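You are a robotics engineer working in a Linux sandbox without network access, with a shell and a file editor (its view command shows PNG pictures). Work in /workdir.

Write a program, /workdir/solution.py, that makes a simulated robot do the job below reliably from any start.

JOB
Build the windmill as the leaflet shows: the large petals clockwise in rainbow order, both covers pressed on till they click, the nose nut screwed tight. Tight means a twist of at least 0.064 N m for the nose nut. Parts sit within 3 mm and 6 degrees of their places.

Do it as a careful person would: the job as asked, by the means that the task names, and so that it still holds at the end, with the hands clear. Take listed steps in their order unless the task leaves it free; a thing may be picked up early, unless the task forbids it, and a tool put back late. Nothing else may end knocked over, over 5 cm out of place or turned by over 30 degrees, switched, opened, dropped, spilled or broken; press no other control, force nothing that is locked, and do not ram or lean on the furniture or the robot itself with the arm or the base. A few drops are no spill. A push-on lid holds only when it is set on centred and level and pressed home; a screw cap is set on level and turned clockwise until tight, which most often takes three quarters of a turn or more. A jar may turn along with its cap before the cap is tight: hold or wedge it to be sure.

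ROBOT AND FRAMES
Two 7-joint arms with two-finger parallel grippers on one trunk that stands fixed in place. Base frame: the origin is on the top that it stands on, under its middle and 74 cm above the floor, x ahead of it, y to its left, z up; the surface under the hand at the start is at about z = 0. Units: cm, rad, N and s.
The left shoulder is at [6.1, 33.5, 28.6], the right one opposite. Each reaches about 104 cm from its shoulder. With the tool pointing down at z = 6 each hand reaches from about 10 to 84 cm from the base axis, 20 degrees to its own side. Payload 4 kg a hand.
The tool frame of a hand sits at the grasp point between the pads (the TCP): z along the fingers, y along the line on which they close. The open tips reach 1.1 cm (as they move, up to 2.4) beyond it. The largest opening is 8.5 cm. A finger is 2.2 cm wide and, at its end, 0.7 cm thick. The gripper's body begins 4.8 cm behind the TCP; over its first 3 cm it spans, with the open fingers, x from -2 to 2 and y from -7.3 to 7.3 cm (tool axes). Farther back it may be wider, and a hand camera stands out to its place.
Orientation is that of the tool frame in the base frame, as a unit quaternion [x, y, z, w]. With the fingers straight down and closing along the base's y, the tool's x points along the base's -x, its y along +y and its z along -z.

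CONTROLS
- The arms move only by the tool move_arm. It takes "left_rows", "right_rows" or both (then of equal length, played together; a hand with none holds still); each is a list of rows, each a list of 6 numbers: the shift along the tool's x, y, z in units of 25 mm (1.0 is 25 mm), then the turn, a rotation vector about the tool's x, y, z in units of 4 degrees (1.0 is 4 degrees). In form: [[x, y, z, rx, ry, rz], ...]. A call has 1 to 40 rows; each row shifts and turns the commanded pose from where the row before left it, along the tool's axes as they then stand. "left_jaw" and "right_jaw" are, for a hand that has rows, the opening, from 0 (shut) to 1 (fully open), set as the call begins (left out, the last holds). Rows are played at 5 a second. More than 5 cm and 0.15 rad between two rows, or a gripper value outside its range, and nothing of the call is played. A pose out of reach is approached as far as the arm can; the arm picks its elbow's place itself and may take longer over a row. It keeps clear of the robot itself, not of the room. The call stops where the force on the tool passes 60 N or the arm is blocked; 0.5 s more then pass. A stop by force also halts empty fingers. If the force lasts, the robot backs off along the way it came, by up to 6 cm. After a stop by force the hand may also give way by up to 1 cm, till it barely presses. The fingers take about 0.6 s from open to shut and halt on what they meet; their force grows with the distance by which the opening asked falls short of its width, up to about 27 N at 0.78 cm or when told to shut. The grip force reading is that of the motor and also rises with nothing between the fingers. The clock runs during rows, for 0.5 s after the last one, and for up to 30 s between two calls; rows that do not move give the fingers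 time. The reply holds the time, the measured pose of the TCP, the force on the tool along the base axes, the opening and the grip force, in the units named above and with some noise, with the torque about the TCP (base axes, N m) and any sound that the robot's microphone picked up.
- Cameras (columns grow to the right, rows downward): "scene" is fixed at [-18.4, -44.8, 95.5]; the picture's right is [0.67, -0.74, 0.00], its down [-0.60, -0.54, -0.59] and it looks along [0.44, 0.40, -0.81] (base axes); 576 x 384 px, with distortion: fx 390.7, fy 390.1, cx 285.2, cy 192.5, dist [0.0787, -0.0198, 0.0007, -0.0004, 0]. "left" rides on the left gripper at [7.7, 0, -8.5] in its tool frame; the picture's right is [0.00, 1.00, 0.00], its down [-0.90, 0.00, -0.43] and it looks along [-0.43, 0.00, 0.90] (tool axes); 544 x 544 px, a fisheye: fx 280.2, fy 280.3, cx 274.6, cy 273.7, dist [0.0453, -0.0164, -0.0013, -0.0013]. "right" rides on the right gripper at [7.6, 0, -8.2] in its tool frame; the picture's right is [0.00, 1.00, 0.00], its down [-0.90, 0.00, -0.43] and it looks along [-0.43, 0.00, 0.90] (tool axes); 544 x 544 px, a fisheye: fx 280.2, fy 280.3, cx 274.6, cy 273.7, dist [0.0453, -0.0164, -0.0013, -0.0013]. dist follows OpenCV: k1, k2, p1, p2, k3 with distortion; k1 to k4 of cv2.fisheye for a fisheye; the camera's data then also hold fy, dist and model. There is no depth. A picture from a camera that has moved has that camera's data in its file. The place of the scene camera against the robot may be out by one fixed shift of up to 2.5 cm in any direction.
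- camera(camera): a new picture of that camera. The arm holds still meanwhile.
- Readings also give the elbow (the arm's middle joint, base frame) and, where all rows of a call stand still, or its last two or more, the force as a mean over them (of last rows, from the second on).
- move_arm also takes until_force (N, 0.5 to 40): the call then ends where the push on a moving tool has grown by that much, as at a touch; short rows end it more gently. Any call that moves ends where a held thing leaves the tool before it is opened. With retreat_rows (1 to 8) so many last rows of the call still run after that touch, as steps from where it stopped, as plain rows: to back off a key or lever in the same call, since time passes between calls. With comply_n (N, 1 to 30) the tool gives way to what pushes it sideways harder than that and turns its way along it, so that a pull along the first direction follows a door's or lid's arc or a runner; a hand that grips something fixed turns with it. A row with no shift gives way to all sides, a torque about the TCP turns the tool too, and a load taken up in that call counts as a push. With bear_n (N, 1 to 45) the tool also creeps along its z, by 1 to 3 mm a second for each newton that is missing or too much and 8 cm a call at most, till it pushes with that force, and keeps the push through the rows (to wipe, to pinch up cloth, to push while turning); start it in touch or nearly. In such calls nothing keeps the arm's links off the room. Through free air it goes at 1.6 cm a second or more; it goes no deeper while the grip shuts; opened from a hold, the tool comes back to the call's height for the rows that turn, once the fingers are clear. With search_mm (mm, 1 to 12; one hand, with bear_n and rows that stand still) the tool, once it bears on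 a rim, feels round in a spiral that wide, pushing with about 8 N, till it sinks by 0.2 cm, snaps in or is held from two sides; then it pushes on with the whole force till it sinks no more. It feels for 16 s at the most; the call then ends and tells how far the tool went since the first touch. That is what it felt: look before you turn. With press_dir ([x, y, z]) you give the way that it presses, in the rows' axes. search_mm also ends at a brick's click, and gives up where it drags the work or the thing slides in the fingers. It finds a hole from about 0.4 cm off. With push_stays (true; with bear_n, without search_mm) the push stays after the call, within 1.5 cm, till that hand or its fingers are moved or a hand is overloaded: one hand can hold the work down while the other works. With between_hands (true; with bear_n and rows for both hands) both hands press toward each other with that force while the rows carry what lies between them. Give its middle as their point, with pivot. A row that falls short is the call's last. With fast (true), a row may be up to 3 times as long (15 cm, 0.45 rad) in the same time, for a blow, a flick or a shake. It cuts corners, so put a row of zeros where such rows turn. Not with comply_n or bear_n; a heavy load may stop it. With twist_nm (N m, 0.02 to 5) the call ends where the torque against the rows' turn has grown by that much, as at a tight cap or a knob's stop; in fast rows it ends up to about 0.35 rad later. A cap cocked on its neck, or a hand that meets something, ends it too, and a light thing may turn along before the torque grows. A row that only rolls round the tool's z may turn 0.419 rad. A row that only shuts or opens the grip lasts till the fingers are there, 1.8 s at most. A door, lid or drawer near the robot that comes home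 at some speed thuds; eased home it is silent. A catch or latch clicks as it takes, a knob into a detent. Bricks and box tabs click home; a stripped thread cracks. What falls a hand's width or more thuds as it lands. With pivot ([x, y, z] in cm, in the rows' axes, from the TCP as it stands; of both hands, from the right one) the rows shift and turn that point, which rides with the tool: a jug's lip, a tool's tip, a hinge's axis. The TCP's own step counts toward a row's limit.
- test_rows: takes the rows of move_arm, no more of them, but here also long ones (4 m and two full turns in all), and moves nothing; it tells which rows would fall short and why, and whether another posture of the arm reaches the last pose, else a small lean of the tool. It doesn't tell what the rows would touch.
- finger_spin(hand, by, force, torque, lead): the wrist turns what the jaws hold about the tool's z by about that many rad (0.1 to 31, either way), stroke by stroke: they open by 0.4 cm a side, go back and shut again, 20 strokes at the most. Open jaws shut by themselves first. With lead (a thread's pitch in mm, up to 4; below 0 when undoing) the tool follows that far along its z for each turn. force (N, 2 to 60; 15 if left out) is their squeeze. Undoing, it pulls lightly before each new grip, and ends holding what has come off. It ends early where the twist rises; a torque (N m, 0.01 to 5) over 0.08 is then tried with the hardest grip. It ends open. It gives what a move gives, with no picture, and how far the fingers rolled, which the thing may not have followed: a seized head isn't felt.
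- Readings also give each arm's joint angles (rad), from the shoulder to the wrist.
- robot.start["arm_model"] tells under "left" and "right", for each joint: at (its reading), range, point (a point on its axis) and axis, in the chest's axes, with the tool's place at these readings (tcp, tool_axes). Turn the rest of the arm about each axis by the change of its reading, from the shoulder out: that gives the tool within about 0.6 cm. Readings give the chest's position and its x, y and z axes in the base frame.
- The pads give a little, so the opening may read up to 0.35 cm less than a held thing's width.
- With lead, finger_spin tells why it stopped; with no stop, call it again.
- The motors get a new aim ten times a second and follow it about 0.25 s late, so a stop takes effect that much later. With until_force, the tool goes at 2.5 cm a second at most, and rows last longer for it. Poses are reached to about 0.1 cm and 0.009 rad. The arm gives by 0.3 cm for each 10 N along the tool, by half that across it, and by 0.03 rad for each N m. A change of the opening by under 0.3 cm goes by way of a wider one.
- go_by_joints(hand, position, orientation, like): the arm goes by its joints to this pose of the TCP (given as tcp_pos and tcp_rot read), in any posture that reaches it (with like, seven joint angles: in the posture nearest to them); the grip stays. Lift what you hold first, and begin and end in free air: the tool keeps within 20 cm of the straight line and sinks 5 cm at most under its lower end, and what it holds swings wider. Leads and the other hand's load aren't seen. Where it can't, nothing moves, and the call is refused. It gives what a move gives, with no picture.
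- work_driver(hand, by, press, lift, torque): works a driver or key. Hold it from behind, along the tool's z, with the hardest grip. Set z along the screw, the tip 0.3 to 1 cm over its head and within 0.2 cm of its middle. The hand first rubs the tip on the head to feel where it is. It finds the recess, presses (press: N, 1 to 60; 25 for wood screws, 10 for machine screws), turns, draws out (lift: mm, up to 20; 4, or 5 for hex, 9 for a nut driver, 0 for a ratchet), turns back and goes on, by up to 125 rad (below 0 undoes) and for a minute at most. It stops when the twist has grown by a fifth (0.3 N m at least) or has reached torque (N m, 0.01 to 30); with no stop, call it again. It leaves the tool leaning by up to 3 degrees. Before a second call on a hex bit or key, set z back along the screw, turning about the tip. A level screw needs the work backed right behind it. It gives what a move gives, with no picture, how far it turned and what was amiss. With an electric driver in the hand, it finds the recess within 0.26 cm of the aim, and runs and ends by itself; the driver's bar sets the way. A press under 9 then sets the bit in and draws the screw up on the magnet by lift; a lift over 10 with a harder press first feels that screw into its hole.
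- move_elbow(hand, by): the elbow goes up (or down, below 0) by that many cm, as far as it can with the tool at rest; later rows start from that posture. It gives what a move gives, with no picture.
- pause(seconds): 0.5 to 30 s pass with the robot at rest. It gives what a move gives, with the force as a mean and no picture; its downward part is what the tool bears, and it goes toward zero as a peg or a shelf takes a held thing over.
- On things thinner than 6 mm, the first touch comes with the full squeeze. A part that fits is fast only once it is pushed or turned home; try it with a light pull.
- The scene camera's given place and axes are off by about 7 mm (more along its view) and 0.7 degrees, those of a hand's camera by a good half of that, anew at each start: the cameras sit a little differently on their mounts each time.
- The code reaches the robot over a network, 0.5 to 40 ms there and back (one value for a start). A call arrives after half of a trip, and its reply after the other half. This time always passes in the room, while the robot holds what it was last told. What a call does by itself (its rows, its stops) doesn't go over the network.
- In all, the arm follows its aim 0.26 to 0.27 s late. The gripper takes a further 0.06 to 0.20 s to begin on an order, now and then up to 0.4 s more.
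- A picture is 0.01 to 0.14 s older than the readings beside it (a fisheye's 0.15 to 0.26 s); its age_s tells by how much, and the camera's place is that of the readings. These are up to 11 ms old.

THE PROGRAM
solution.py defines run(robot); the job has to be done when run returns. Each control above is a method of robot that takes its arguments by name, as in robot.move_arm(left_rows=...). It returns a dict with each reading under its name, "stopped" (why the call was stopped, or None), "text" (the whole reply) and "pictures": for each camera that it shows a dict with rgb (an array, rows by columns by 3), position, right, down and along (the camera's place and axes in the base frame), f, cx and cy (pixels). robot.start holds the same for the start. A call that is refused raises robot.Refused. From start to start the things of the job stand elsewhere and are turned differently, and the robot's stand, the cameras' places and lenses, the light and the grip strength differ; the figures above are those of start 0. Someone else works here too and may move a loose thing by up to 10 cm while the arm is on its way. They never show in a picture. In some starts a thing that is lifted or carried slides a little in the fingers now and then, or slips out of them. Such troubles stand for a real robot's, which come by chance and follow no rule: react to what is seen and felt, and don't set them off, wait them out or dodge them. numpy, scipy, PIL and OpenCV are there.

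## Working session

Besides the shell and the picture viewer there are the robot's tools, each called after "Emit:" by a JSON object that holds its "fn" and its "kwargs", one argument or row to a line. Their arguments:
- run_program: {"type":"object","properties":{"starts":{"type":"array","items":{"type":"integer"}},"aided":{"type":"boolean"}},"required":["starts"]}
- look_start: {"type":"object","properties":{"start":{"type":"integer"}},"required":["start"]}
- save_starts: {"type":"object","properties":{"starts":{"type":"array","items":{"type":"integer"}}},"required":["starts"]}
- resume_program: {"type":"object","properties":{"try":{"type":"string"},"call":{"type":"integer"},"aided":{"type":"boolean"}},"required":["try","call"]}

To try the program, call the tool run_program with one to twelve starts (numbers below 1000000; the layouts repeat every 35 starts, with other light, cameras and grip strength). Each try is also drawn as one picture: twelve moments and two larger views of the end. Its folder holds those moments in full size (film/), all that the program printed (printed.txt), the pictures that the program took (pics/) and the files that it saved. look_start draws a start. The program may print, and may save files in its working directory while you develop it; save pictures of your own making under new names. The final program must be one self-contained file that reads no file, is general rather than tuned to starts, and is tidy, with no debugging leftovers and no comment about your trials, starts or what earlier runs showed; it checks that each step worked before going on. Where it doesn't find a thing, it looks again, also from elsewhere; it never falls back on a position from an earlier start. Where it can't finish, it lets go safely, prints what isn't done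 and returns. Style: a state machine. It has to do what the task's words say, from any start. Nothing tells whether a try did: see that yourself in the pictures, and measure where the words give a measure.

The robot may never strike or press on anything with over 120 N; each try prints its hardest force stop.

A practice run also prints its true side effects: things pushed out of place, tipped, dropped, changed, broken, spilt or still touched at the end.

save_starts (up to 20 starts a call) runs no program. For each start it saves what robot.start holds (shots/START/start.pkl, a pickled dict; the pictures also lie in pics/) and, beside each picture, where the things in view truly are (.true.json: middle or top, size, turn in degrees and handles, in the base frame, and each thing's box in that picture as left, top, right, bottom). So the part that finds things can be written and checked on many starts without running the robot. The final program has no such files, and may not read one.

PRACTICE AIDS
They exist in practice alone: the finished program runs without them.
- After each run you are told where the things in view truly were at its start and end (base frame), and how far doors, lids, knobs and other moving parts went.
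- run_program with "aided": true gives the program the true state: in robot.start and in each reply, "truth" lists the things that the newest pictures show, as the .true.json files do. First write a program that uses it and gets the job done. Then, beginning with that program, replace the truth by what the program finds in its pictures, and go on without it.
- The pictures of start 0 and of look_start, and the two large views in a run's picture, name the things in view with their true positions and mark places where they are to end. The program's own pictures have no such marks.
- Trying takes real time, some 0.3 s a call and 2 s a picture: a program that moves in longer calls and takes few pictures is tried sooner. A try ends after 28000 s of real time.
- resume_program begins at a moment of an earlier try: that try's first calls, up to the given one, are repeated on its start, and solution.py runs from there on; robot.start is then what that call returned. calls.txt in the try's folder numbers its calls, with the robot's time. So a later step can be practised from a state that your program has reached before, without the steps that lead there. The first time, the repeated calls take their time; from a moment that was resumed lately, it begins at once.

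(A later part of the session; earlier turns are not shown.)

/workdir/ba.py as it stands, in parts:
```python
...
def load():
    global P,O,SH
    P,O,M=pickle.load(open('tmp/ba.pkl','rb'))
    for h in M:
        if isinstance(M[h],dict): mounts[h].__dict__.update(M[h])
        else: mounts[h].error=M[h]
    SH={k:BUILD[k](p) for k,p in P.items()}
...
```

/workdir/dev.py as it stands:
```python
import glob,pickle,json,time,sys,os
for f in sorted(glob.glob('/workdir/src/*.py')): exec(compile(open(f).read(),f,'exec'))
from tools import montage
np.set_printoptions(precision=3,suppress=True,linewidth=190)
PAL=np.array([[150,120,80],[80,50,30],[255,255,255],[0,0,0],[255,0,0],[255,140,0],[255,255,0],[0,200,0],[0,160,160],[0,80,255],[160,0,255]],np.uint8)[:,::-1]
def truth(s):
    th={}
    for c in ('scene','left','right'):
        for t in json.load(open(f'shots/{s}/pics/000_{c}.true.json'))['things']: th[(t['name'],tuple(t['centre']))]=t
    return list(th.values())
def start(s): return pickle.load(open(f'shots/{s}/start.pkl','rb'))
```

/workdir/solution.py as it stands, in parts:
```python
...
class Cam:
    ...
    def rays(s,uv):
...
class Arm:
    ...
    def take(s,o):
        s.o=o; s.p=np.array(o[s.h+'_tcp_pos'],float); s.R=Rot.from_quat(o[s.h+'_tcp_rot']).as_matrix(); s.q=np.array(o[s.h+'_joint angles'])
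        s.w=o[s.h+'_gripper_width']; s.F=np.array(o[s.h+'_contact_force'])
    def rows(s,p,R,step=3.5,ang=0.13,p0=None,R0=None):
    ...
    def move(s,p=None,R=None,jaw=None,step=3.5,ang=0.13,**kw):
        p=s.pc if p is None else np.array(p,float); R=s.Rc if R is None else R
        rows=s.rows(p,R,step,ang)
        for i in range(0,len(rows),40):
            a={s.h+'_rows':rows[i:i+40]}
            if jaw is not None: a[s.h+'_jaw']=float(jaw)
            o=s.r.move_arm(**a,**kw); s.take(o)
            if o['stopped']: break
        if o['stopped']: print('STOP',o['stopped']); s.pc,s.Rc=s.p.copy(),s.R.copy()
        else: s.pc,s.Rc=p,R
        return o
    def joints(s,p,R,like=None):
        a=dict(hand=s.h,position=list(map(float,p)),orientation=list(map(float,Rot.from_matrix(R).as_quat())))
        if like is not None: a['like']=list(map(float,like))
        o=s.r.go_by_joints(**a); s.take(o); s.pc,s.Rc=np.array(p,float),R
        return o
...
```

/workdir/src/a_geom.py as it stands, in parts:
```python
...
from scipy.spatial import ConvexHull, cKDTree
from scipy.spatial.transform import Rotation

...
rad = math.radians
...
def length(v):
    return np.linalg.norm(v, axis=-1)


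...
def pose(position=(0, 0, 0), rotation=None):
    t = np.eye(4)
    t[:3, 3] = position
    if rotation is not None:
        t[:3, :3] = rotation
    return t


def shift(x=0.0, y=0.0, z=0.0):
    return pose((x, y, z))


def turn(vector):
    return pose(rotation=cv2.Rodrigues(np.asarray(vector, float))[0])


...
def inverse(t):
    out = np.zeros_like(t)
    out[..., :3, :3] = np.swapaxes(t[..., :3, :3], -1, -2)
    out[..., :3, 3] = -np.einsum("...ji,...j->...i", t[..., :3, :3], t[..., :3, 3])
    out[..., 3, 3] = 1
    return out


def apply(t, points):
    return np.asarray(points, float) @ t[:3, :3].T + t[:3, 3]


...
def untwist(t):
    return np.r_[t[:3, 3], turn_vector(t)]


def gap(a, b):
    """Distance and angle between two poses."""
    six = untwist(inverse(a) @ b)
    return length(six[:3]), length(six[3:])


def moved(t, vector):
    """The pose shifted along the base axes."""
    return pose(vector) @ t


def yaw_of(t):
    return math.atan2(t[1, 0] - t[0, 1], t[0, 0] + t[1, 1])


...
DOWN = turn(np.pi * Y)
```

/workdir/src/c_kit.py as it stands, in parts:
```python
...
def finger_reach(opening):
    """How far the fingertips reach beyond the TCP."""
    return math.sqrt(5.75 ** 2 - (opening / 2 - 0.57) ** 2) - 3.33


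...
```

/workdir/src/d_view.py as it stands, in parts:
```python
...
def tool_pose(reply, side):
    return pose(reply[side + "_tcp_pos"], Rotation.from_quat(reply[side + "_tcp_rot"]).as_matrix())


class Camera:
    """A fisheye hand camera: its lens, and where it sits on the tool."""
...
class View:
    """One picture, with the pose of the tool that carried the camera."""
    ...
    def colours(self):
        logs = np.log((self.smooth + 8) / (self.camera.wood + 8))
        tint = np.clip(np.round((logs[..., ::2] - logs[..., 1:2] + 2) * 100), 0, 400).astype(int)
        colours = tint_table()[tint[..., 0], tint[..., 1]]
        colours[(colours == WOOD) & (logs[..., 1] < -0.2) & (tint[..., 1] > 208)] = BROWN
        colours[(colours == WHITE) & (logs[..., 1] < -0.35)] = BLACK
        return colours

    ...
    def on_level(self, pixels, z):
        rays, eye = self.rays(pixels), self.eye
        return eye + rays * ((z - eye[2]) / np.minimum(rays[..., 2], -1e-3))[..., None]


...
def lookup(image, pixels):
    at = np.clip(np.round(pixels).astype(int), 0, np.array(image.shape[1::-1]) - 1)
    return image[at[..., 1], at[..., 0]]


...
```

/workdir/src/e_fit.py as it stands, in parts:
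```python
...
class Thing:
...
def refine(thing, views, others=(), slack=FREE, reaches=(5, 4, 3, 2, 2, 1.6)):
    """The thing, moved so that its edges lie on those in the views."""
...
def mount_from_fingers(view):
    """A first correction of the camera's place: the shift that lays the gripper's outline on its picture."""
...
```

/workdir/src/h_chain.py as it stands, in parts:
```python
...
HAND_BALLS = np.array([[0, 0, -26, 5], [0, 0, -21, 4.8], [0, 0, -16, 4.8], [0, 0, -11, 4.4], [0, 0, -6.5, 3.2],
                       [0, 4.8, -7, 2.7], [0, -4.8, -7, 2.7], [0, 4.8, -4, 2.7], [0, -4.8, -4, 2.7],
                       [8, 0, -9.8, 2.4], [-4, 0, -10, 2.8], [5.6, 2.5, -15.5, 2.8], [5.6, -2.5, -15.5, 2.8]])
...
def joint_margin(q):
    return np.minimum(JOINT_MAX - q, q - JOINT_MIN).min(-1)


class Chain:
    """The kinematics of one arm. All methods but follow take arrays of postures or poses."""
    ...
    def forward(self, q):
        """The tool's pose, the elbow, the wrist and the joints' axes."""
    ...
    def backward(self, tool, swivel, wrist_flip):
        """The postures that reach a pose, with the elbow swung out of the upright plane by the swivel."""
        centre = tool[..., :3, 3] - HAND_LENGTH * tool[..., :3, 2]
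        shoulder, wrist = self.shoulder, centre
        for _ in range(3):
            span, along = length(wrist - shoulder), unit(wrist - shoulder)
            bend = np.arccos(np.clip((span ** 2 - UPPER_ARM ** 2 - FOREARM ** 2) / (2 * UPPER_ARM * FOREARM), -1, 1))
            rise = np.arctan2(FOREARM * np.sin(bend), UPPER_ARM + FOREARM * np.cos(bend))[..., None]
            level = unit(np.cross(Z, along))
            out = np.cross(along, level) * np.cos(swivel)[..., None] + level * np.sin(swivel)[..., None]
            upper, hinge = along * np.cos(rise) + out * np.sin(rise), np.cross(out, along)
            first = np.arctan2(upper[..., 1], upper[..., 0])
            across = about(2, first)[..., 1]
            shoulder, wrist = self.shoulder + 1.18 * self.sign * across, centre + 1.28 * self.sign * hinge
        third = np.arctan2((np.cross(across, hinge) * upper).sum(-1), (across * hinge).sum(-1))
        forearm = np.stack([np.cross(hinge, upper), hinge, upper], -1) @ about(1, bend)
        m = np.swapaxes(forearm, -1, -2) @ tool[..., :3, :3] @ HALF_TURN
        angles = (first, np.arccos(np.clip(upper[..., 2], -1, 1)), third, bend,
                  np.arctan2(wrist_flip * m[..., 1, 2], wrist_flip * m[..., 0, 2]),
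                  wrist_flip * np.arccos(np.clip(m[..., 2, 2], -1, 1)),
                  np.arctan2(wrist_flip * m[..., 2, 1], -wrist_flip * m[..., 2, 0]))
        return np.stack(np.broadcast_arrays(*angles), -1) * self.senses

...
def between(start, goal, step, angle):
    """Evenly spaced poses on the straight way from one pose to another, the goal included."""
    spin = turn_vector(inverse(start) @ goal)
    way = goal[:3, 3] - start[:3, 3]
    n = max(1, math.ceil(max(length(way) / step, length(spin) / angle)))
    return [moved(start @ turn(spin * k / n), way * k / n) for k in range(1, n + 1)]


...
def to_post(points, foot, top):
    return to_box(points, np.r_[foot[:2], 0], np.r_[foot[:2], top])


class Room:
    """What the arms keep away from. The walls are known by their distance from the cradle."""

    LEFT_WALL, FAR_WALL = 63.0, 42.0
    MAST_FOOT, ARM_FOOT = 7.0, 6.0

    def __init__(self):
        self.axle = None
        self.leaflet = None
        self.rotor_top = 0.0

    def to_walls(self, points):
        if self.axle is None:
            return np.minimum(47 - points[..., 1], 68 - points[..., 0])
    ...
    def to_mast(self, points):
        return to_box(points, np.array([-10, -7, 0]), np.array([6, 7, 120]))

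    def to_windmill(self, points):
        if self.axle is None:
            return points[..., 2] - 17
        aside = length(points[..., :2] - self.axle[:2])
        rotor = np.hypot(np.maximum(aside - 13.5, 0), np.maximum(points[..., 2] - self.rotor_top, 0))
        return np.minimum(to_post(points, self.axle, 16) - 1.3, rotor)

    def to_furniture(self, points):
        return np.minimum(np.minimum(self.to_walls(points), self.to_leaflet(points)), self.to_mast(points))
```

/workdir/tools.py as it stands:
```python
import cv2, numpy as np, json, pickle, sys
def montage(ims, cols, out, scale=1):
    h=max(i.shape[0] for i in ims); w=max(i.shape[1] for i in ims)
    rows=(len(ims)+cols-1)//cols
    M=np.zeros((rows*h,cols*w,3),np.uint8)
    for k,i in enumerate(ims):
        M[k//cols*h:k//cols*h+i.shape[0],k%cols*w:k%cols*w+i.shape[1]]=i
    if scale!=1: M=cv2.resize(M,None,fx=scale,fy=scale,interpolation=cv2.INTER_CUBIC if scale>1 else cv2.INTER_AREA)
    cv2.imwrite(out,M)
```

View /workdir/tmp/m.png

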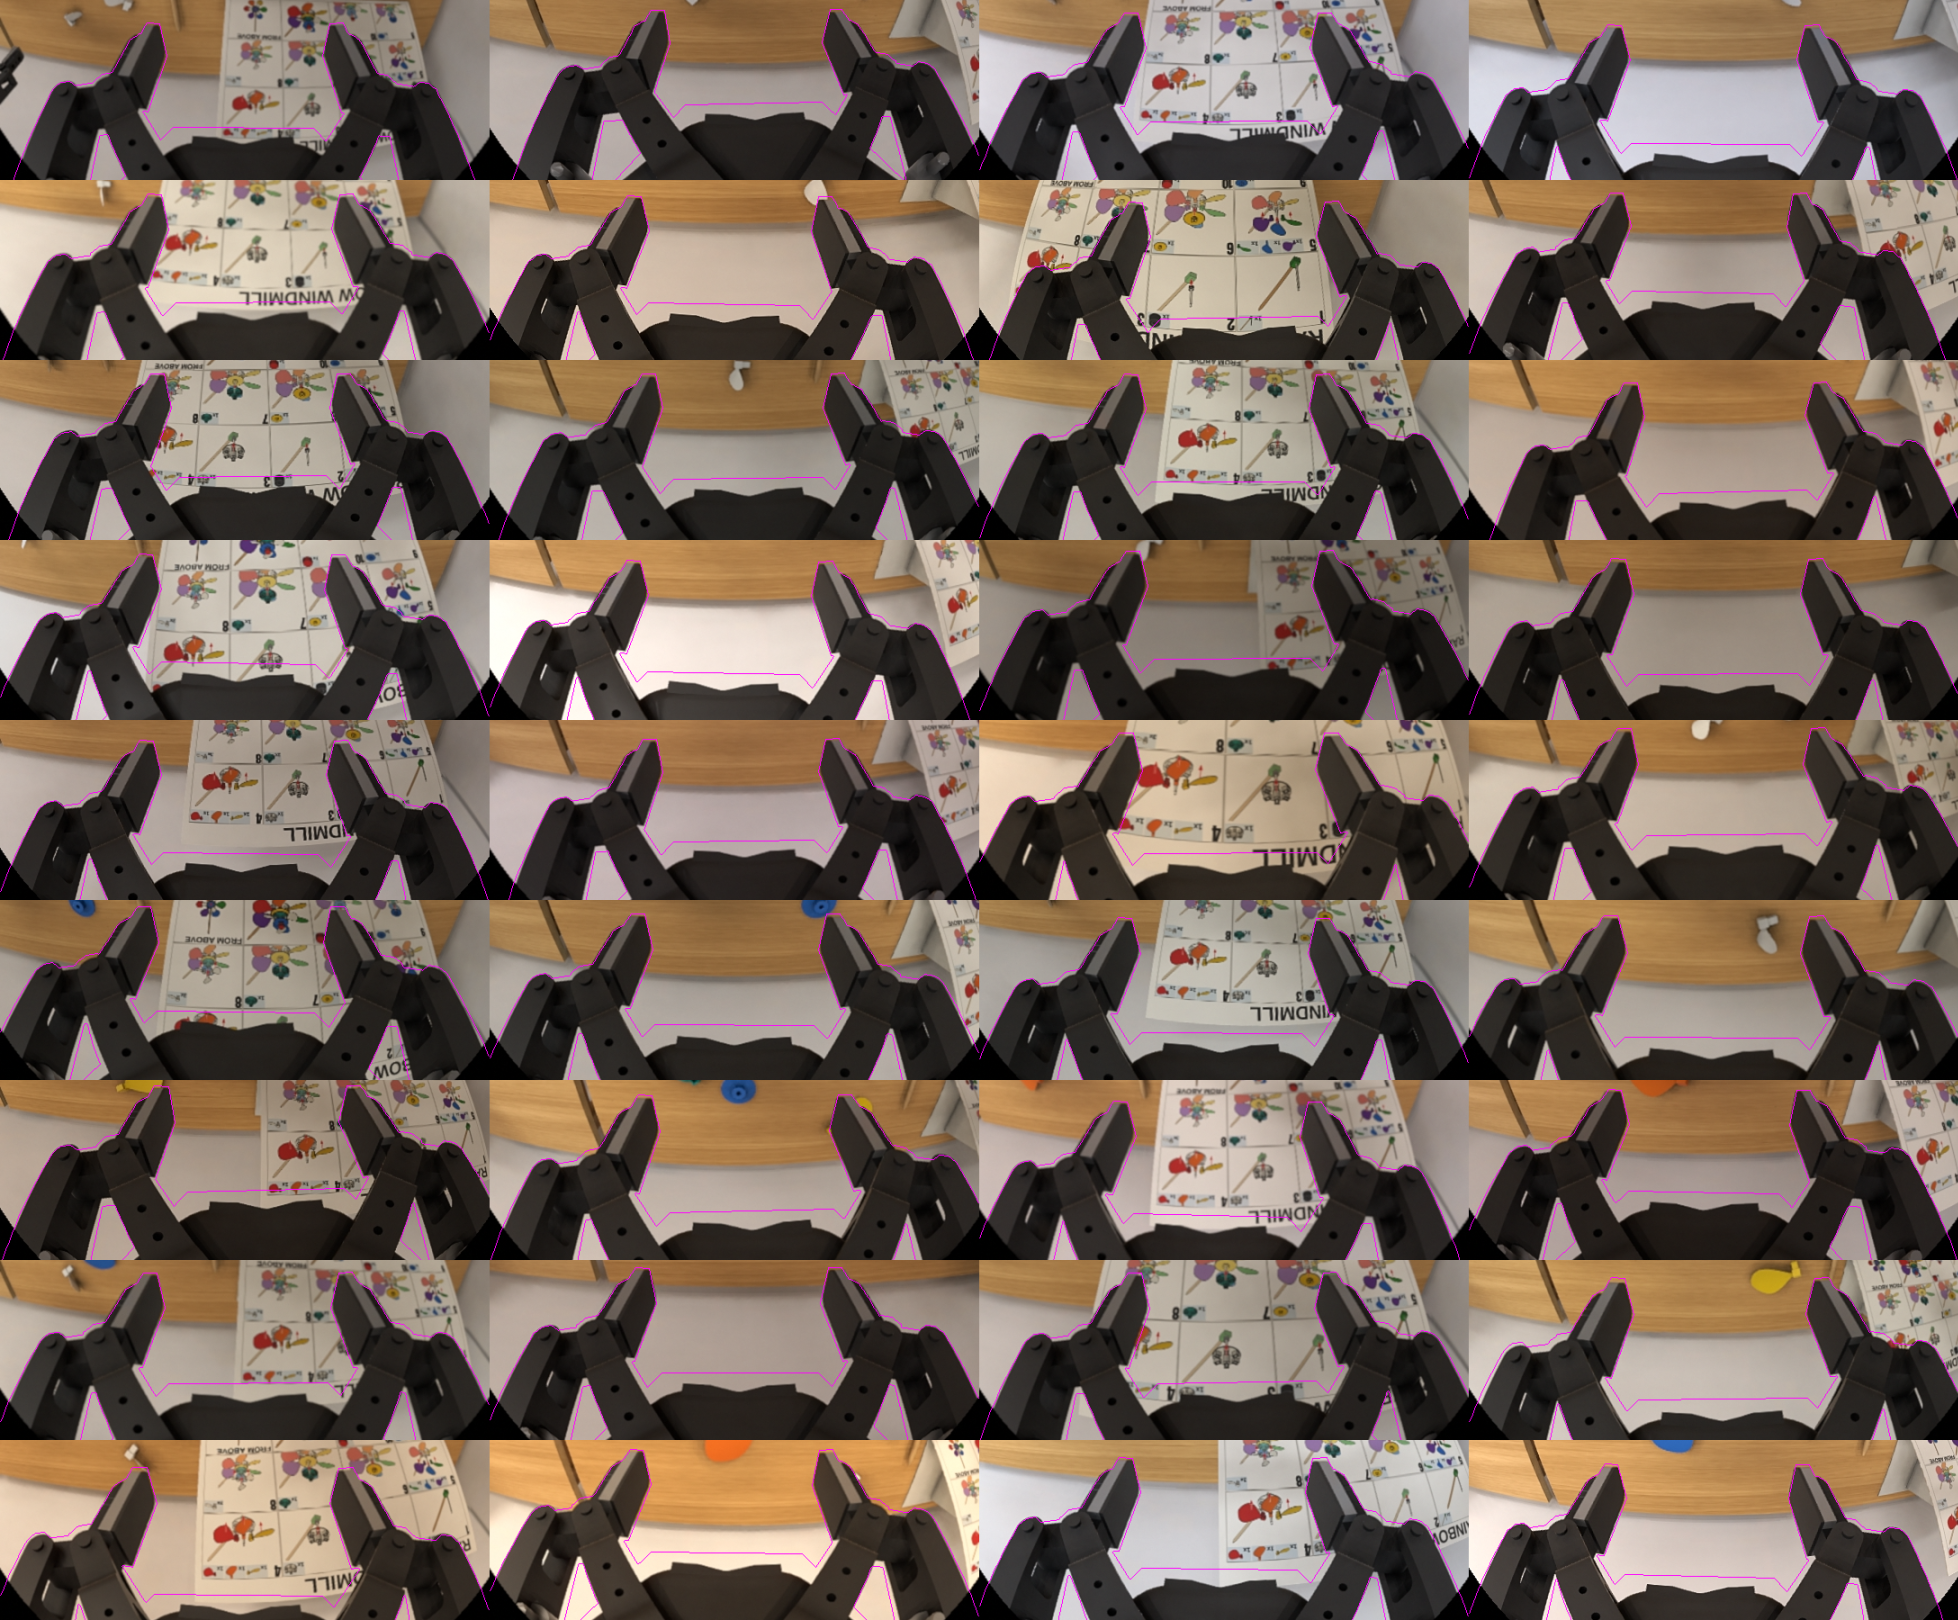

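```bash
cd /workdir && python3 - <<'E'
s=open('src/h_chain.py').read()
s=s.replace('''            first = np.arctan2(upper[..., 1], upper[..., 0])
''','''            ahead = np.where(np.cross(upper, hinge)[..., 2] < 0, -1, 1)
            first = np.arctan2(ahead * upper[..., 1], ahead * upper[..., 0])
''').replace("angles = (first, np.arccos(np.clip(upper[..., 2], -1, 1)), third, bend,","angles = (first, ahead * np.arccos(np.clip(upper[..., 2], -1, 1)), third, bend,")
s=s.replace("np.array([-10, -7, 0]), np.array([6, 7, 120])","np.array([-12, -5.3, 0]), np.array([5.3, 5.3, 120])").replace("    MAST_FOOT, ARM_FOOT = 7.0, 6.0\n","")
open('src/h_chain.py','w').write(s)
E
cat > src/i_arm.py <<'E'


class Trouble(Exception):
    """A step did not go as planned."""


ABOVE_PARTS = 5.5
PARKED = np.array([0, -0.3, 0, 1.0, 0, 1.2, np.pi / 2])
SWIVELS, WRIST_FLIPS = (a.ravel() for a in np.meshgrid(np.radians(np.arange(-75, 76, 12.5)), [1, -1]))


class Arm:
    """One arm with its gripper and camera. load is the thing that it holds, placed in the tool frame."""

    def __init__(self, robot, side, room):
        self.robot, self.side, self.room = robot, side, room
        self.chain, self.camera = Chain(side), Camera(robot.start, side)
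        self.other = self.load = None
        self.read(robot.start)

    def read(self, reply):
        self.tool, self.q = tool_pose(reply, self.side), np.array(reply[self.side + "_joint angles"])
        self.opening = reply[self.side + "_gripper_width"]
        self.force = np.array(reply[self.side + "_contact_force"])

    def call(self, control, **arguments):
        try:
            reply = getattr(self.robot, control)(**arguments)
        except self.robot.Refused as refusal:
            raise Trouble(f"{control} was refused: {refusal}") from None
        self.read(reply)
        self.other.read(reply)
        return reply

    @property
    def carried(self):
        return self.load.at(self.tool @ self.load.pose)

    def look(self):
        self.call("pause", seconds=0.5)
        return View(self.call("camera", camera=self.side), self.camera)

    # Room to move

    def hand_balls(self):
        tip, half = finger_reach(min(self.opening, FULL_OPENING)), self.opening / 2 + 0.6
        balls = [HAND_BALLS, [[0, side * half, tip - back, 1.7] for side in (-1, 1) for back in (1.1, 3)]]
        if self.load:
            points = self.load.cloud
            cells = np.unique(np.floor(points / 2.5), axis=0, return_inverse=True)[1].ravel()
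            for cell in (points[cells == k] for k in range(cells.max() + 1)):
                balls.append([[*cell.mean(0), length(cell - cell.mean(0)).max()]])
        return np.concatenate(balls)

    def clearance(self, q, hand=None, with_other=True):
        """The least distance to anything, for each posture. Without hand balls, the gripper is left out."""
        centres, radii = self.chain.balls(q, HAND_BALLS[:3] if hand is None else hand)
        floor = centres[..., 2] - (3.0 if hand is None else ABOVE_PARTS)
        near = np.minimum(np.minimum(self.room.to_furniture(centres), self.room.to_windmill(centres)), floor)
        near = np.minimum(near, to_post(centres, self.other.chain.shoulder, 30) - 6.5)
        near[..., 5:] = np.minimum(near[..., 5:], to_post(centres[..., 5:, :], self.chain.shoulder, 30) - 6.5)
        own = length(centres[..., 10:, None, :] - centres[..., None, :4, :]).min(-1) - 6
        near[..., 10:] = np.minimum(near[..., 10:], own)
        theirs, their_radii = self.other.chain.balls(self.other.q, self.other.hand_balls() if with_other else HAND_BALLS[:3])
        apart = cdist(centres.reshape(-1, 3), theirs) - their_radii - 1.5
        return (np.minimum(near, apart.min(1).reshape(near.shape)) - radii).min(-1)

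    def postures(self, tools, hand=None):
        """For each pose, all postures that were tried, and the strain of each (infinite where it is no good)."""
        q = self.chain.backward(np.asarray(tools)[:, None], SWIVELS, WRIST_FLIPS)
        margin = joint_margin(q)
        good = margin > 0.07
        clear = self.clearance(q[good], hand)
        strain = np.full(margin.shape, np.inf)
        strain[good] = np.where(clear > 0, 0.3 * np.maximum(3 - clear, 0), np.inf)
        strain += 0.6 * np.abs(SWIVELS) + 5 * np.maximum(0.35 - margin, 0) + 3 * np.maximum(0.4 - np.abs(q[..., 5]), 0)
        return q, strain + 0.5 * (WRIST_FLIPS < 0)

    def effort(self, q):
        return 0.35 * np.abs(q - self.q).max(-1) + 0.1 * np.abs(q - self.q).sum(-1)

    def route(self, goal):
        """Postures between which the joints can run straight from here to the goal, or None."""
        hand, ends = self.hand_balls(), np.array([self.q, goal])
        at_ends = self.clearance(ends, hand)

        def free(a, b):
            count = int(np.abs(b - a).max() / 0.05) + 3
            line = np.linspace(a, b, count, axis=-2)
            from_ends = np.abs(line[..., None, :] - ends).max(-1)
            needed = np.minimum((at_ends - 0.3 + 8 * from_ends).min(-1), 1.5)
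            return (self.clearance(line, hand) > needed).all(-1)

        if free(*ends):
            return [goal]
        random = np.random.default_rng(2)
        first, last = [self.q], [goal]
        for spread in (0.1, 0.2, 0.35, 0.6, 0.9):
            vias = self.q + (goal - self.q) * np.clip(random.uniform(-0.3, 1.3, (50, 1)), 0, 1)
            vias += spread * (random.normal(size=vias.shape) * 0.6 - [0, 1, 0, 0.3, 0, 0, 0])
            vias = vias[(joint_margin(vias) > 0.07) & (self.clearance(vias, hand) > 2)]
            if len(vias):
                first += list(vias[free(self.q, vias)])
                last += list(vias[free(goal, vias)])
            routes = sorted(([self.q, a, b, goal] for a in first for b in last),
                            key=lambda r: np.sqrt(np.abs(np.diff(r, axis=0)).max(1)).sum())
            for _, a, b, _ in routes[:60]:
                if free(a, b):
                    return [q for before, q in zip([self.q, a, b], [a, b, goal]) if not np.array_equal(before, q)]
        return None

    # Moves

    def travel(self, route):
        for q in route:
            self._swing(self.q, q)

    def _swing(self, start, goal):
        """Goes by the joints, in stretches that keep the tool near its straight way."""
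        way = self.chain.forward(np.linspace(start, goal, 15))[0][:, :3, 3]
        stray = length(way - np.linspace(way[0], way[-1], 15)).max()
        if stray > 13 or way[:, 2].min() < min(way[0, 2], way[-1, 2]) - 3 or np.abs(goal - start).max() > 2.8:
            self._swing(start, (start + goal) / 2)
            return self._swing((start + goal) / 2, goal)
        target = self.chain.forward(goal)[0]
        for _ in range(3):
            reply = self.call("go_by_joints", hand=self.side, position=target[:3, 3].tolist(), like=goal.tolist(),
                              orientation=Rotation.from_matrix(target[:3, :3]).as_quat().tolist())
            if reply["stopped"]:
                raise Trouble(f"the {self.side} arm was stopped: {reply['stopped']}")
            if gap(self.tool, target)[0] < 1.0:
                return None
        raise Trouble(f"the {self.side} arm did not arrive")

    def go_to_one_of(self, tools, costs):
        """Goes to the pose that is best by its cost and by the arm's ease; tells whether there was one."""
        q, strain = self.postures(tools, self.hand_balls())
        total = strain + self.effort(q) + np.asarray(costs)[:, None]
        for k in np.argsort(total, axis=None)[:8]:
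            route = np.isfinite(total.flat[k]) and self.route(q.reshape(-1, 7)[k])
            if route:
                self.travel(route)
                return True
        return False

    def park(self):
        goal = np.r_[PARKED[:6], np.clip(self.q[6], -2.5, 2.5)]
        if np.abs(self.q - goal).max() > 0.25:
            route = self.route(goal)
            if not route:
                raise Trouble(f"the {self.side} arm has no way to its rest")
            self.travel(route)

    def glide(self, *goals, step=1.5, opening=None, **limits):
        """Moves the tool straight through the goals, from where it is measured to be."""
        poses = [self.tool]
        for goal in goals:
            poses += between(poses[-1], goal, step, 0.06 * step)
        rows = [(untwist(inverse(a) @ b) / np.repeat([2.5, rad(4)], 3)).tolist() for a, b in zip(poses, poses[1:])]
        for k in range(0, len(rows), 40):
            reply = self.play(rows[k:k + 40], opening, **limits)
            if reply["stopped"]:
                break
        return reply

    def play(self, rows, opening=None, **limits):
        jaw = {} if opening is None else {self.side + "_jaw": float(np.clip(opening / FULL_OPENING, 0, 1))}
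        return self.call("move_arm", **{self.side + "_rows": rows}, **jaw, **limits)

    def set_opening(self, opening):
        return self.play([[0.0] * 6] * 3, opening)


def looking(arm, spot, distance, yaw, lean):
    """The tool pose from which the camera has a spot a little above the middle of its picture."""
    axes = turn(Z * yaw) @ turn(-Y * lean) @ DOWN
    sight = np.array([-math.sin(rad(14)), 0, math.cos(rad(14))])
    return moved(axes, spot - apply(axes, arm.camera.mount[:3, 3] + distance * sight))


def look_at(arm, spot, distance, yaw=None, lean=0.0):
    """Takes a picture of a spot from as near the wished side and distance as the arm can get."""
    choices = list(itertools.product(np.radians(np.arange(-180, 180, 15)), (-0.25, 0, 0.25), (1, 1.25, 1.6)))
    tools = [looking(arm, spot, distance * far, y + (yaw or 0), lean + more) for y, more, far in choices]
    costs = [(0 if yaw is None else 1.5 * abs(y)) + 2.5 * abs(more) + 3 * (far - 1) for y, more, far in choices]
    return arm.look() if arm.go_to_one_of(tools, costs) else None
E
sed -i 's/^from scipy.spatial.transform/from scipy.spatial.distance import cdist\nfrom scipy.spatial.transform/' src/a_geom.py
cat > src/f_find.py <<'E'


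# ----------------------------------------------------------------------------------------------
# Finding the things on the table
# ----------------------------------------------------------------------------------------------

def blobs(view, mask, level):
    """The patches of a mask, as their middles and areas on a level plane."""
    mask = cv2.morphologyEx((mask & ~view.blind).astype(np.uint8), cv2.MORPH_OPEN, np.ones((3, 3)))
    count, _, stats, centres = cv2.connectedComponentsWithStats(mask)
    for pixel, size in zip(centres[1:], stats[1:, cv2.CC_STAT_AREA]):
        spot, right, down = view.on_level(pixel + np.array([[0, 0], [1, 0], [0, 1]]), level)
        if view.rays(pixel)[2] < -0.4:
            yield spot, size * length(np.cross(right - spot, down - spot))


def share(views, points, colours):
    """For each row of points, the share of those in sight that show one of the colours."""
    hits = seen = 0
    for view in views:
        pixels = view.pixels(points)
        shown = ~lookup(view.blind, pixels)
        hits = hits + (shown & np.isin(lookup(view.colours, pixels), colours)).sum(-1)
        seen = seen + shown.sum(-1)
    return hits / np.maximum(seen, points.shape[-2] / 2)


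def placed(poses, points):
    return points @ np.swapaxes(poses[:, :3, :3], 1, 2) + poses[:, None, :3, 3]


def around(place, span, step, turns):
    steps = np.arange(-span, span + 1e-6, step)
    return np.array([place @ shift(x, y) @ turn(Z * a) for x in steps for y in steps for a in turns])


def find_cradle(views):
    """The cradle is a dark plate under the stick's green block."""
    plate = box(np.arange(4.5, 16.5), (-2.7, -2.1, 2.1, 2.7), [0.58])
    beside = box(np.arange(-2, 17, 2), (-4.3, 4.3), [0])
    block = box((-0.8, 0.6, 1.2, 1.9), (-0.8, 0.8), [AXLE_FOOT])

    def scores(poses):
        return (share(views, placed(poses, plate), BROWN) + share(views, placed(poses, block), GREEN)
                - share(views, placed(poses, beside), BROWN))

    spots = [spot for view in views for spot, area in blobs(view, view.colours == GREEN, AXLE_FOOT) if 2 < area < 16]
    if not spots:
        return None
    poses = np.array([shift(*s[:2]) @ turn(Z * a) @ shift(-0.55) for s in spots for a in np.radians(range(0, 360, 6))])
    poses = around(poses[scores(poses).argmax()], 1.2, 0.3, np.radians([-3, -1.5, 0, 1.5, 3]))
    marks = scores(poses)
    return refine(Thing("cradle", CRADLE, None, poses[marks.argmax()]), views, slack=STANDING) if marks.max() > 1.1 else None
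E
cat > build.py <<'E'
import glob,sys
parts=sorted(glob.glob('/workdir/src/*.py'))
extra=sys.argv[1:]
if any(e.startswith('-') for e in extra):
    upto=[e for e in extra if e.startswith('-')][0][1:]; parts=[p for p in parts if p.split('/')[-1][0]<=upto]; extra=[e for e in extra if not e.startswith('-')]
s=''.join(open(p).read() for p in parts+extra)
compile(s,'solution.py','exec'); open('/workdir/solution.py','w').write(s); print(len(s.splitlines()),'lines')
E
cat > ex4.py <<'E'

import pickle,time
def run(robot):
    log=[robot.start]; cam=robot.camera
    class R:
        Refused=robot.Refused; start=robot.start
        def __getattr__(s,k):
            def f(**a):
                o=getattr(robot,k)(**a)
                if k=='camera': log.append(o)
                if k=='go_by_joints': print('  gbj',a['hand'],'t',o['t'],'qerr %.3f'%np.abs(np.array(o[a['hand']+'_joint angles'])-a['like']).max(),'perr %.2f'%length(np.array(o[a['hand']+'_tcp_pos'])-a['position']),o['stopped'])
                return o
            return f
    t0=time.time()
    room=Room(); L,Rt=Arm(R(),'left',room),Arm(R(),'right',room); L.other,Rt.other=Rt,L
    views=[View(robot.start,a.camera) for a in (L,Rt)]
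    for v in views: mount_from_fingers(v)
    c=find_cradle(views); room.axle=A=c.pose[:3,3]; print(A,yaw_of(c.pose))
    try:
      for arm in (L,Rt):
        s=arm.chain.sign
        arm.other.park()
        for spot,d,yaw,lean in [((4,36*s,0),40,10*s,-10),((-16,30*s,0),38,100*s,-10),((-12,4*s,0),38,-90*s,-10),((0,0,9),20,-130*s,20),((0,0,9),20,-40*s,25)]:
            print(arm.side,spot,look_at(arm,A+spot,d,rad(yaw),rad(lean)) is not None, np.round(arm.q,2),np.round(arm.tool[:3,3],1),round(time.time()-t0))
    finally: pickle.dump(log,open('log.pkl','wb'))
E
cat > fake.py <<'E'
# kinematic stand-in for the robot: checks planning offline
class Fake:
    class Refused(Exception): pass
    def __init__(s,st): s.start=st; s.o=dict(st); s.ch={h:Chain(h) for h in('left','right')}
    def setq(s,h,q):
        T=s.ch[h].forward(q)[0]; s.o[h+'_joint angles']=list(q); s.o[h+'_tcp_pos']=list(T[:3,3]); s.o[h+'_tcp_rot']=list(Rotation.from_matrix(T[:3,:3]).as_quat())
    def go_by_joints(s,hand,position,orientation,like):
        s.o['t']=round(s.o['t']+.7+2.9*np.abs(np.array(like)-s.o[hand+'_joint angles']).max(),1); s.setq(hand,np.array(like)); return dict(s.o)
    def pause(s,seconds): return dict(s.o)
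    def camera(s,camera): return dict(s.o)
E
cat > tmp/v.py <<'E'
exec(open('dev.py').read()); exec(open('fake.py').read()); exec(open('ex4.py').read())
for s in range(25):
    st=start(s); views=[View(st,Camera(st,h)) for h in ('left','right')]
    for v in views: mount_from_fingers(v)
    c=find_cradle(views); print(s,c and (c.pose[:3,3],round(yaw_of(c.pose),3)))
run(Fake(start(17)))
run(Fake(start(3)))
E
python3 tmp/v.py; rm -f log.pkl
```

```text
0 (array([33.998, -3.129, -0.   ]), -0.006)
1 (array([33.874, -7.864, -0.   ]), -0.011)
2 (array([ 34.011, -12.849,  -0.   ]), -0.008)
3 (array([28.839, 21.703, -0.   ]), -0.003)
4 (array([33.832, 17.586, -0.   ]), -0.04)
5 (array([33.647, -3.128,  0.   ]), -0.001)
6 (array([33.867, -3.059, -0.   ]), -0.001)
7 (array([29.108,  1.847, -0.   ]), 0.0)
8 (array([33.648, -8.129, -0.   ]), -0.005)
9 (array([ 33.938, -22.946,  -0.   ]), -0.019)
10 (array([33.735, -3.004,  0.   ]), -0.011)
11 (array([ 34.044, -12.903,   0.   ]), -0.001)
12 (array([33.747, -2.848, -0.   ]), -0.005)
13 (array([33.687,  6.617, -0.   ]), -0.007)
14 (array([28.678,  1.867,  0.   ]), 0.001)
15 (array([33.733, 16.91 , -0.   ]), -0.004)
16 (array([34.068, 16.678,  0.   ]), -0.002)
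17 (array([ 29.   , -18.352,  -0.   ]), 0.005)
18 (array([33.796, 16.869,  0.   ]), 0.007)
19 (array([ 34.268, -12.958,   0.   ]), -0.01)
20 (array([34.122,  6.957,  0.   ]), -0.012)
21 (array([33.854, -3.151,  0.   ]), -0.011)
22 (array([ 34.134, -18.591,  -0.   ]), 0.056)
23 (array([33.49 , 16.258, -0.   ]), -0.007)
24 (array([33.565, -3.132, -0.   ]), -0.004)
[ 29.    -18.352  -0.   ] 0.005020134303431078
  gbj right t 2.9 qerr 0.000 perr 0.00 None
  gbj left t 5.8 qerr 0.000 perr 0.00 None
left (4, 36, 0) True [ 0.37  0.2   0.    1.66 -0.09  1.43  2.61] [36.4 18.  30.4] 1
  gbj left t 11.3 qerr 0.000 perr 0.00 None
left (-16, 30, 0) True [ 0.05 -0.54 -0.52  2.23 -0.41  1.29  0.97] [12.6 15.2 28.4] 1
  gbj left t 16.9 qerr 0.000 perr 0.00 None
left (-12, 4, 0) True [ 1.04  0.73 -0.6   0.98  0.3   1.68  2.66] [ 18.6 -17.5  28.4] 1
  gbj left t 23.8 qerr 0.000 perr 0.00 None
  gbj left t 30.7 qerr 0.000 perr 0.00 None
left (0, 0, 9) True [ 0.95  0.6   0.    1.42 -0.39  1.06 -1.64] [ 29.5 -17.4  20.4] 2
  gbj left t 34.2 qerr 0.000 perr 0.00 None
left (0, 0, 9) True [ 1.49  0.42  0.5   1.84 -0.52  0.55 -2.6 ] [ 28.1 -16.5  20.3] 2
  gbj left t 37.1 qerr 0.000 perr 0.00 None
  gbj left t 40.0 qerr 0.000 perr 0.00 None
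  gbj right t 42.5 qerr 0.000 perr 0.00 None
right (4, -36, 0) True [-0.17  0.32  0.57  1.54 -0.08  1.48 -2.57] [ 36.6 -55.5  30.3] 2
  gbj right t 45.4 qerr 0.000 perr 0.00 None
right (-16, -30, 0) True [-0.47  0.54  1.34  1.79 -0.36  1.65 -2.69] [ 13.4 -59.1  26.5] 2
  gbj right t 50.5 qerr 0.000 perr 0.00 None
right (-12, -4, 0) True [ 1.04 -0.15  0.    2.09  0.09  1.35 -2.64] [ 17.5 -18.5  28.3] 2
  gbj right t 56.3 qerr 0.000 perr 0.00 None
right (0, 0, 9) True [ 0.2   0.18 -0.    2.1  -0.35  1.06 -0.87] [ 29.8 -18.6  20.6] 2
  gbj right t 57.4 qerr 0.000 perr 0.00 None
right (0, 0, 9) True [ 0.05  0.16  0.    2.16 -0.47  1.04 -0.89] [ 30.2 -19.7  20.4] 2
[28.839 21.703 -0.   ] -0.0029661747201903304
  gbj right t 3.5 qerr 0.000 perr 0.00 None
  gbj left t 4.8 qerr 0.000 perr 0.00 None
left (4, 36, 0) True [-0.28  0.35  0.53  1.48 -0.07  1.49 -2.51] [36.2 58.7 30.6] 1
  gbj left t 7.6 qerr 0.000 perr 0.00 None
left (-16, 30, 0) True [-0.58  0.57  1.24  1.68 -0.38  1.68 -2.7 ] [13.4 62.3 26.8] 1
  gbj left t 12.8 qerr 0.000 perr 0.00 None
left (-12, 4, 0) True [ 0.96 -0.24 -0.    2.15  0.1   1.38 -2.56] [17.2 22.  28.6] 1
  gbj left t 18.7 qerr 0.000 perr 0.00 None
left (0, 0, 9) True [ 0.08  0.16 -0.    2.11 -0.32  1.09 -0.77] [29.8 22.3 20.7] 1
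  gbj left t 19.9 qerr 0.000 perr 0.00 None
left (0, 0, 9) True [-0.08  0.16 -0.    2.16 -0.43  1.08 -0.8 ] [30.  23.4 20.5] 2
  gbj left t 22.3 qerr 0.000 perr 0.00 None
  gbj left t 24.7 qerr 0.000 perr 0.00 None
  gbj right t 27.3 qerr 0.000 perr 0.00 None
right (4, -36, 0) True [ 0.44  0.22 -0.    1.66 -0.1   1.41  2.55] [ 36.2 -15.3  29.6] 2
  gbj right t 34.3 qerr 0.000 perr 0.00 None
right (-16, -30, 0) True [ 0.75 -0.33 -0.34  2.22 -0.18  1.08  0.39] [ 11.8 -11.8  27.6] 2
  gbj right t 41.6 qerr 0.000 perr 0.00 None
right (-12, -4, 0) True [ 1.27  0.73 -0.    0.9  -0.08  1.66  2.66] [19.7 20.  27.6] 2
  gbj right t 48.6 qerr 0.000 perr 0.00 None
  gbj right t 55.6 qerr 0.000 perr 0.00 None
right (0, 0, 9) True [ 0.99  0.68  0.    1.29 -0.38  1.09 -1.7 ] [29.5 21.5 19.8] 2
  gbj right t 58.6 qerr 0.000 perr 0.00 None
right (0, 0, 9) True [ 1.07  0.49 -0.    1.68 -0.31  0.58 -2.5 ] [29.1 20.1 19.7] 2
```

```bash
cd /workdir && python3 - <<'E'
s=open('src/i_arm.py').read()
a=s.index('def look_at(')
s=s[:a]+'''def look_at(arm, spot, distance, side=None, lean=0.0):
    """Takes a picture of a spot from as near the wished side and distance as the arm can get.

    The side is an angle; at zero the camera looks back toward the arm's shoulder."""
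    back = math.atan2(*(arm.chain.shoulder - spot)[1::-1]) + (side or 0)
    choices = list(itertools.product(np.radians(np.arange(-180, 180, 15)), (-0.25, 0, 0.25), (1, 1.25, 1.6)))
    tools = [looking(arm, spot, distance * far, back + yaw, lean + more) for yaw, more, far in choices]
    costs = [(0 if side is None else 2 * abs(yaw)) + 2.5 * abs(more) + 3 * (far - 1) for yaw, more, far in choices]
    return arm.look() if arm.go_to_one_of(tools, costs) else None
'''
open('src/i_arm.py','w').write(s)
s=open('ex4.py').read()
s=s.replace("[((4,36*s,0),40,10*s,-10),((-16,30*s,0),38,100*s,-10),((-12,4*s,0),38,-90*s,-10),((0,0,9),20,-130*s,20),((0,0,9),20,-40*s,25)]","[((10,36*s,0),40,120*s,-10),((-12,34*s,0),38,60*s,-10),((-10,4*s,0),38,30*s,-10),((0,0,9),20,70*s,20),((0,0,9),20,-70*s,20)]")
open('ex4.py','w').write(s)
E
cat > tmp/v.py <<'E'
exec(open('dev.py').read()); exec(open('fake.py').read()); exec(open('ex4.py').read())
for s in (17,3,9): run(Fake(start(s)))
E
python3 tmp/v.py; rm -f log.pkl; python3 build.py ex4.py
```

```text
[ 29.    -18.352  -0.   ] 0.005020134303431078
  gbj right t 2.9 qerr 0.000 perr 0.00 None
  gbj left t 10.4 qerr 0.000 perr 0.00 None
  gbj left t 17.9 qerr 0.000 perr 0.00 None
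left (10, 36, 0) True [ 0.62  0.27  0.    1.57  0.13  1.42 -2.31] [39.1 14.3 30.4] 1
  gbj left t 23.5 qerr 0.000 perr 0.00 None
left (-12, 34, 0) True [-0.05 -0.6  -0.76  2.17 -0.3   1.3  -0.62] [13.5 15.7 28.4] 1
  gbj left t 26.1 qerr 0.000 perr 0.00 None
  gbj left t 27.9 qerr 0.000 perr 0.00 None
left (-10, 4, 0) True [ 0.99  0.34 -0.56  1.6   0.32  1.14 -0.86] [ 16.6 -11.7  28.4] 1
  gbj left t 30.4 qerr 0.000 perr 0.00 None
left (0, 0, 9) True [ 0.97  0.82  0.    1.01 -0.3   1.5  -0.99] [ 30.  -18.1  20.4] 2
  gbj left t 36.6 qerr 0.000 perr 0.00 None
left (0, 0, 9) True [ 1.21  0.85 -0.28  0.98  0.49  1.55  0.89] [ 28.4 -19.2  20.4] 2
  gbj left t 39.1 qerr 0.000 perr 0.00 None
  gbj left t 41.6 qerr 0.000 perr 0.00 None
  gbj right t 44.2 qerr 0.000 perr 0.00 None
right (10, -36, 0) True [-0.41  0.35 -0.    1.46  0.14  1.45 -2.29] [ 42.6 -53.1  30.3] 2
  gbj right t 47.1 qerr 0.000 perr 0.00 None
right (-12, -34, 0) True [-0.63 -0.23  0.    2.15  0.19  1.21 -1.54] [ 19.4 -49.2  28.3] 2
  gbj right t 51.3 qerr 0.000 perr 0.00 None
right (-10, -4, 0) True [ 0.57 -0.18 -0.    2.1  -0.03  1.29 -0.4 ] [ 22.1 -21.3  28.4] 2
  gbj right t 53.2 qerr 0.000 perr 0.00 None
right (0, 0, 9) True [ 0.24  0.22  0.    2.04 -0.3   1.12 -0.73] [ 29.9 -18.4  20.6] 2
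  gbj right t 58.1 qerr 0.000 perr 0.00 None
right (0, 0, 9) True [0.9  0.2  0.   2.07 0.3  1.12 0.72] [ 28.4 -17.8  20.6] 2
[28.839 21.703 -0.   ] -0.0029661747201903304
  gbj right t 3.5 qerr 0.000 perr 0.00 None
  gbj left t 5.6 qerr 0.000 perr 0.00 None
left (10, 36, 0) True [-0.48  0.38 -0.    1.4   0.14  1.47 -2.28] [42.2 56.7 30.6] 1
  gbj left t 8.6 qerr 0.000 perr 0.00 None
left (-12, 34, 0) True [-0.77 -0.17  0.    2.1   0.19  1.19 -1.47] [19.2 52.9 28.6] 1
  gbj left t 12.6 qerr 0.000 perr 0.00 None
left (-10, 4, 0) True [ 0.38 -0.23 -0.    2.13 -0.03  1.31 -0.38] [22.4 25.4 28.6] 1
  gbj left t 14.5 qerr 0.000 perr 0.00 None
left (0, 0, 9) True [ 0.11  0.18 -0.    2.09 -0.29  1.12 -0.71] [29.8 22.2 20.7] 1
  gbj left t 19.3 qerr 0.000 perr 0.00 None
left (0, 0, 9) True [ 0.82  0.17 -0.    2.1   0.29  1.12  0.7 ] [28.4 20.7 20.7] 1
  gbj left t 21.6 qerr 0.000 perr 0.00 None
  gbj left t 23.9 qerr 0.000 perr 0.00 None
  gbj right t 31.3 qerr 0.000 perr 0.00 None
  gbj right t 38.7 qerr 0.000 perr 0.00 None
right (10, -36, 0) True [ 0.69  0.31  0.    1.53  0.14  1.41 -2.29] [ 39.3 -10.8  29.6] 1
  gbj right t 41.8 qerr 0.000 perr 0.00 None
  gbj right t 42.7 qerr 0.000 perr 0.00 None
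right (-12, -34, 0) True [ 1.48 -0.2   0.    2.15  0.19  1.17 -1.51] [ 13.2 -12.   27.6] 2
  gbj right t 44.3 qerr 0.000 perr 0.00 None
  gbj right t 47.4 qerr 0.000 perr 0.00 None
right (-10, -4, 0) True [ 1.11  0.41 -0.47  1.51  0.33  1.15 -0.85] [16.  15.4 27.6] 2
  gbj right t 50.1 qerr 0.000 perr 0.00 None
right (0, 0, 9) True [ 1.01  0.92 -0.    0.83 -0.3   1.58 -1.03] [29.4 22.1 19.8] 2
  gbj right t 56.5 qerr 0.000 perr 0.00 None
right (0, 0, 9) True [ 1.24  0.91 -0.26  0.87  0.49  1.59  0.93] [28.1 21.8 19.8] 2
[ 33.938 -22.946  -0.   ] -0.01895704384671838
  gbj right t 3.6 qerr 0.000 perr 0.00 None
  gbj left t 4.7 qerr 0.000 perr 0.00 None
  gbj left t 12.0 qerr 0.000 perr 0.00 None
  gbj left t 19.3 qerr 0.000 perr 0.00 None
left (10, 36, 0) True [ 0.63  0.41  0.    1.35  0.14  1.5  -2.26] [44.2 10.2 30.9] 1
  gbj left t 24.1 qerr 0.000 perr 0.00 None
left (-12, 34, 0) True [ 0.76  0.04  0.    1.89 -0.06  1.26 -0.84] [26.1 11.4 28.8] 4
  gbj left t 26.4 qerr 0.000 perr 0.00 None
left (-10, 4, 0) True [ 1.33  0.43  0.    1.39  0.11  1.19 -0.64] [ 21.6 -17.   28.9] 4
  gbj left t 29.6 qerr 0.000 perr 0.00 None
left (0, 0, 9) True [ 0.93  1.05 -0.    0.52 -0.31  1.74 -1.08] [ 35.7 -22.9  20.6] 4
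  gbj left t 36.5 qerr 0.000 perr 0.00 None
left (0, 0, 9) True [ 1.28  1.04 -0.    0.54  0.31  1.73  1.07] [ 32.6 -24.2  20.6] 4
1099 lines
Traceback (most recent call last):
  File "/workdir/tmp/v.py", line 2, in <module>
    for s in (17,3,9): run(Fake(start(s)))
                       ~~~^^^^^^^^^^^^^^^^
  File "<string>", line 22, in run
  File "/workdir/src/i_arm.py", line 151, in park
    raise Trouble(f"the {self.side} arm has no way to its rest")
Trouble: the left arm has no way to its rest
```

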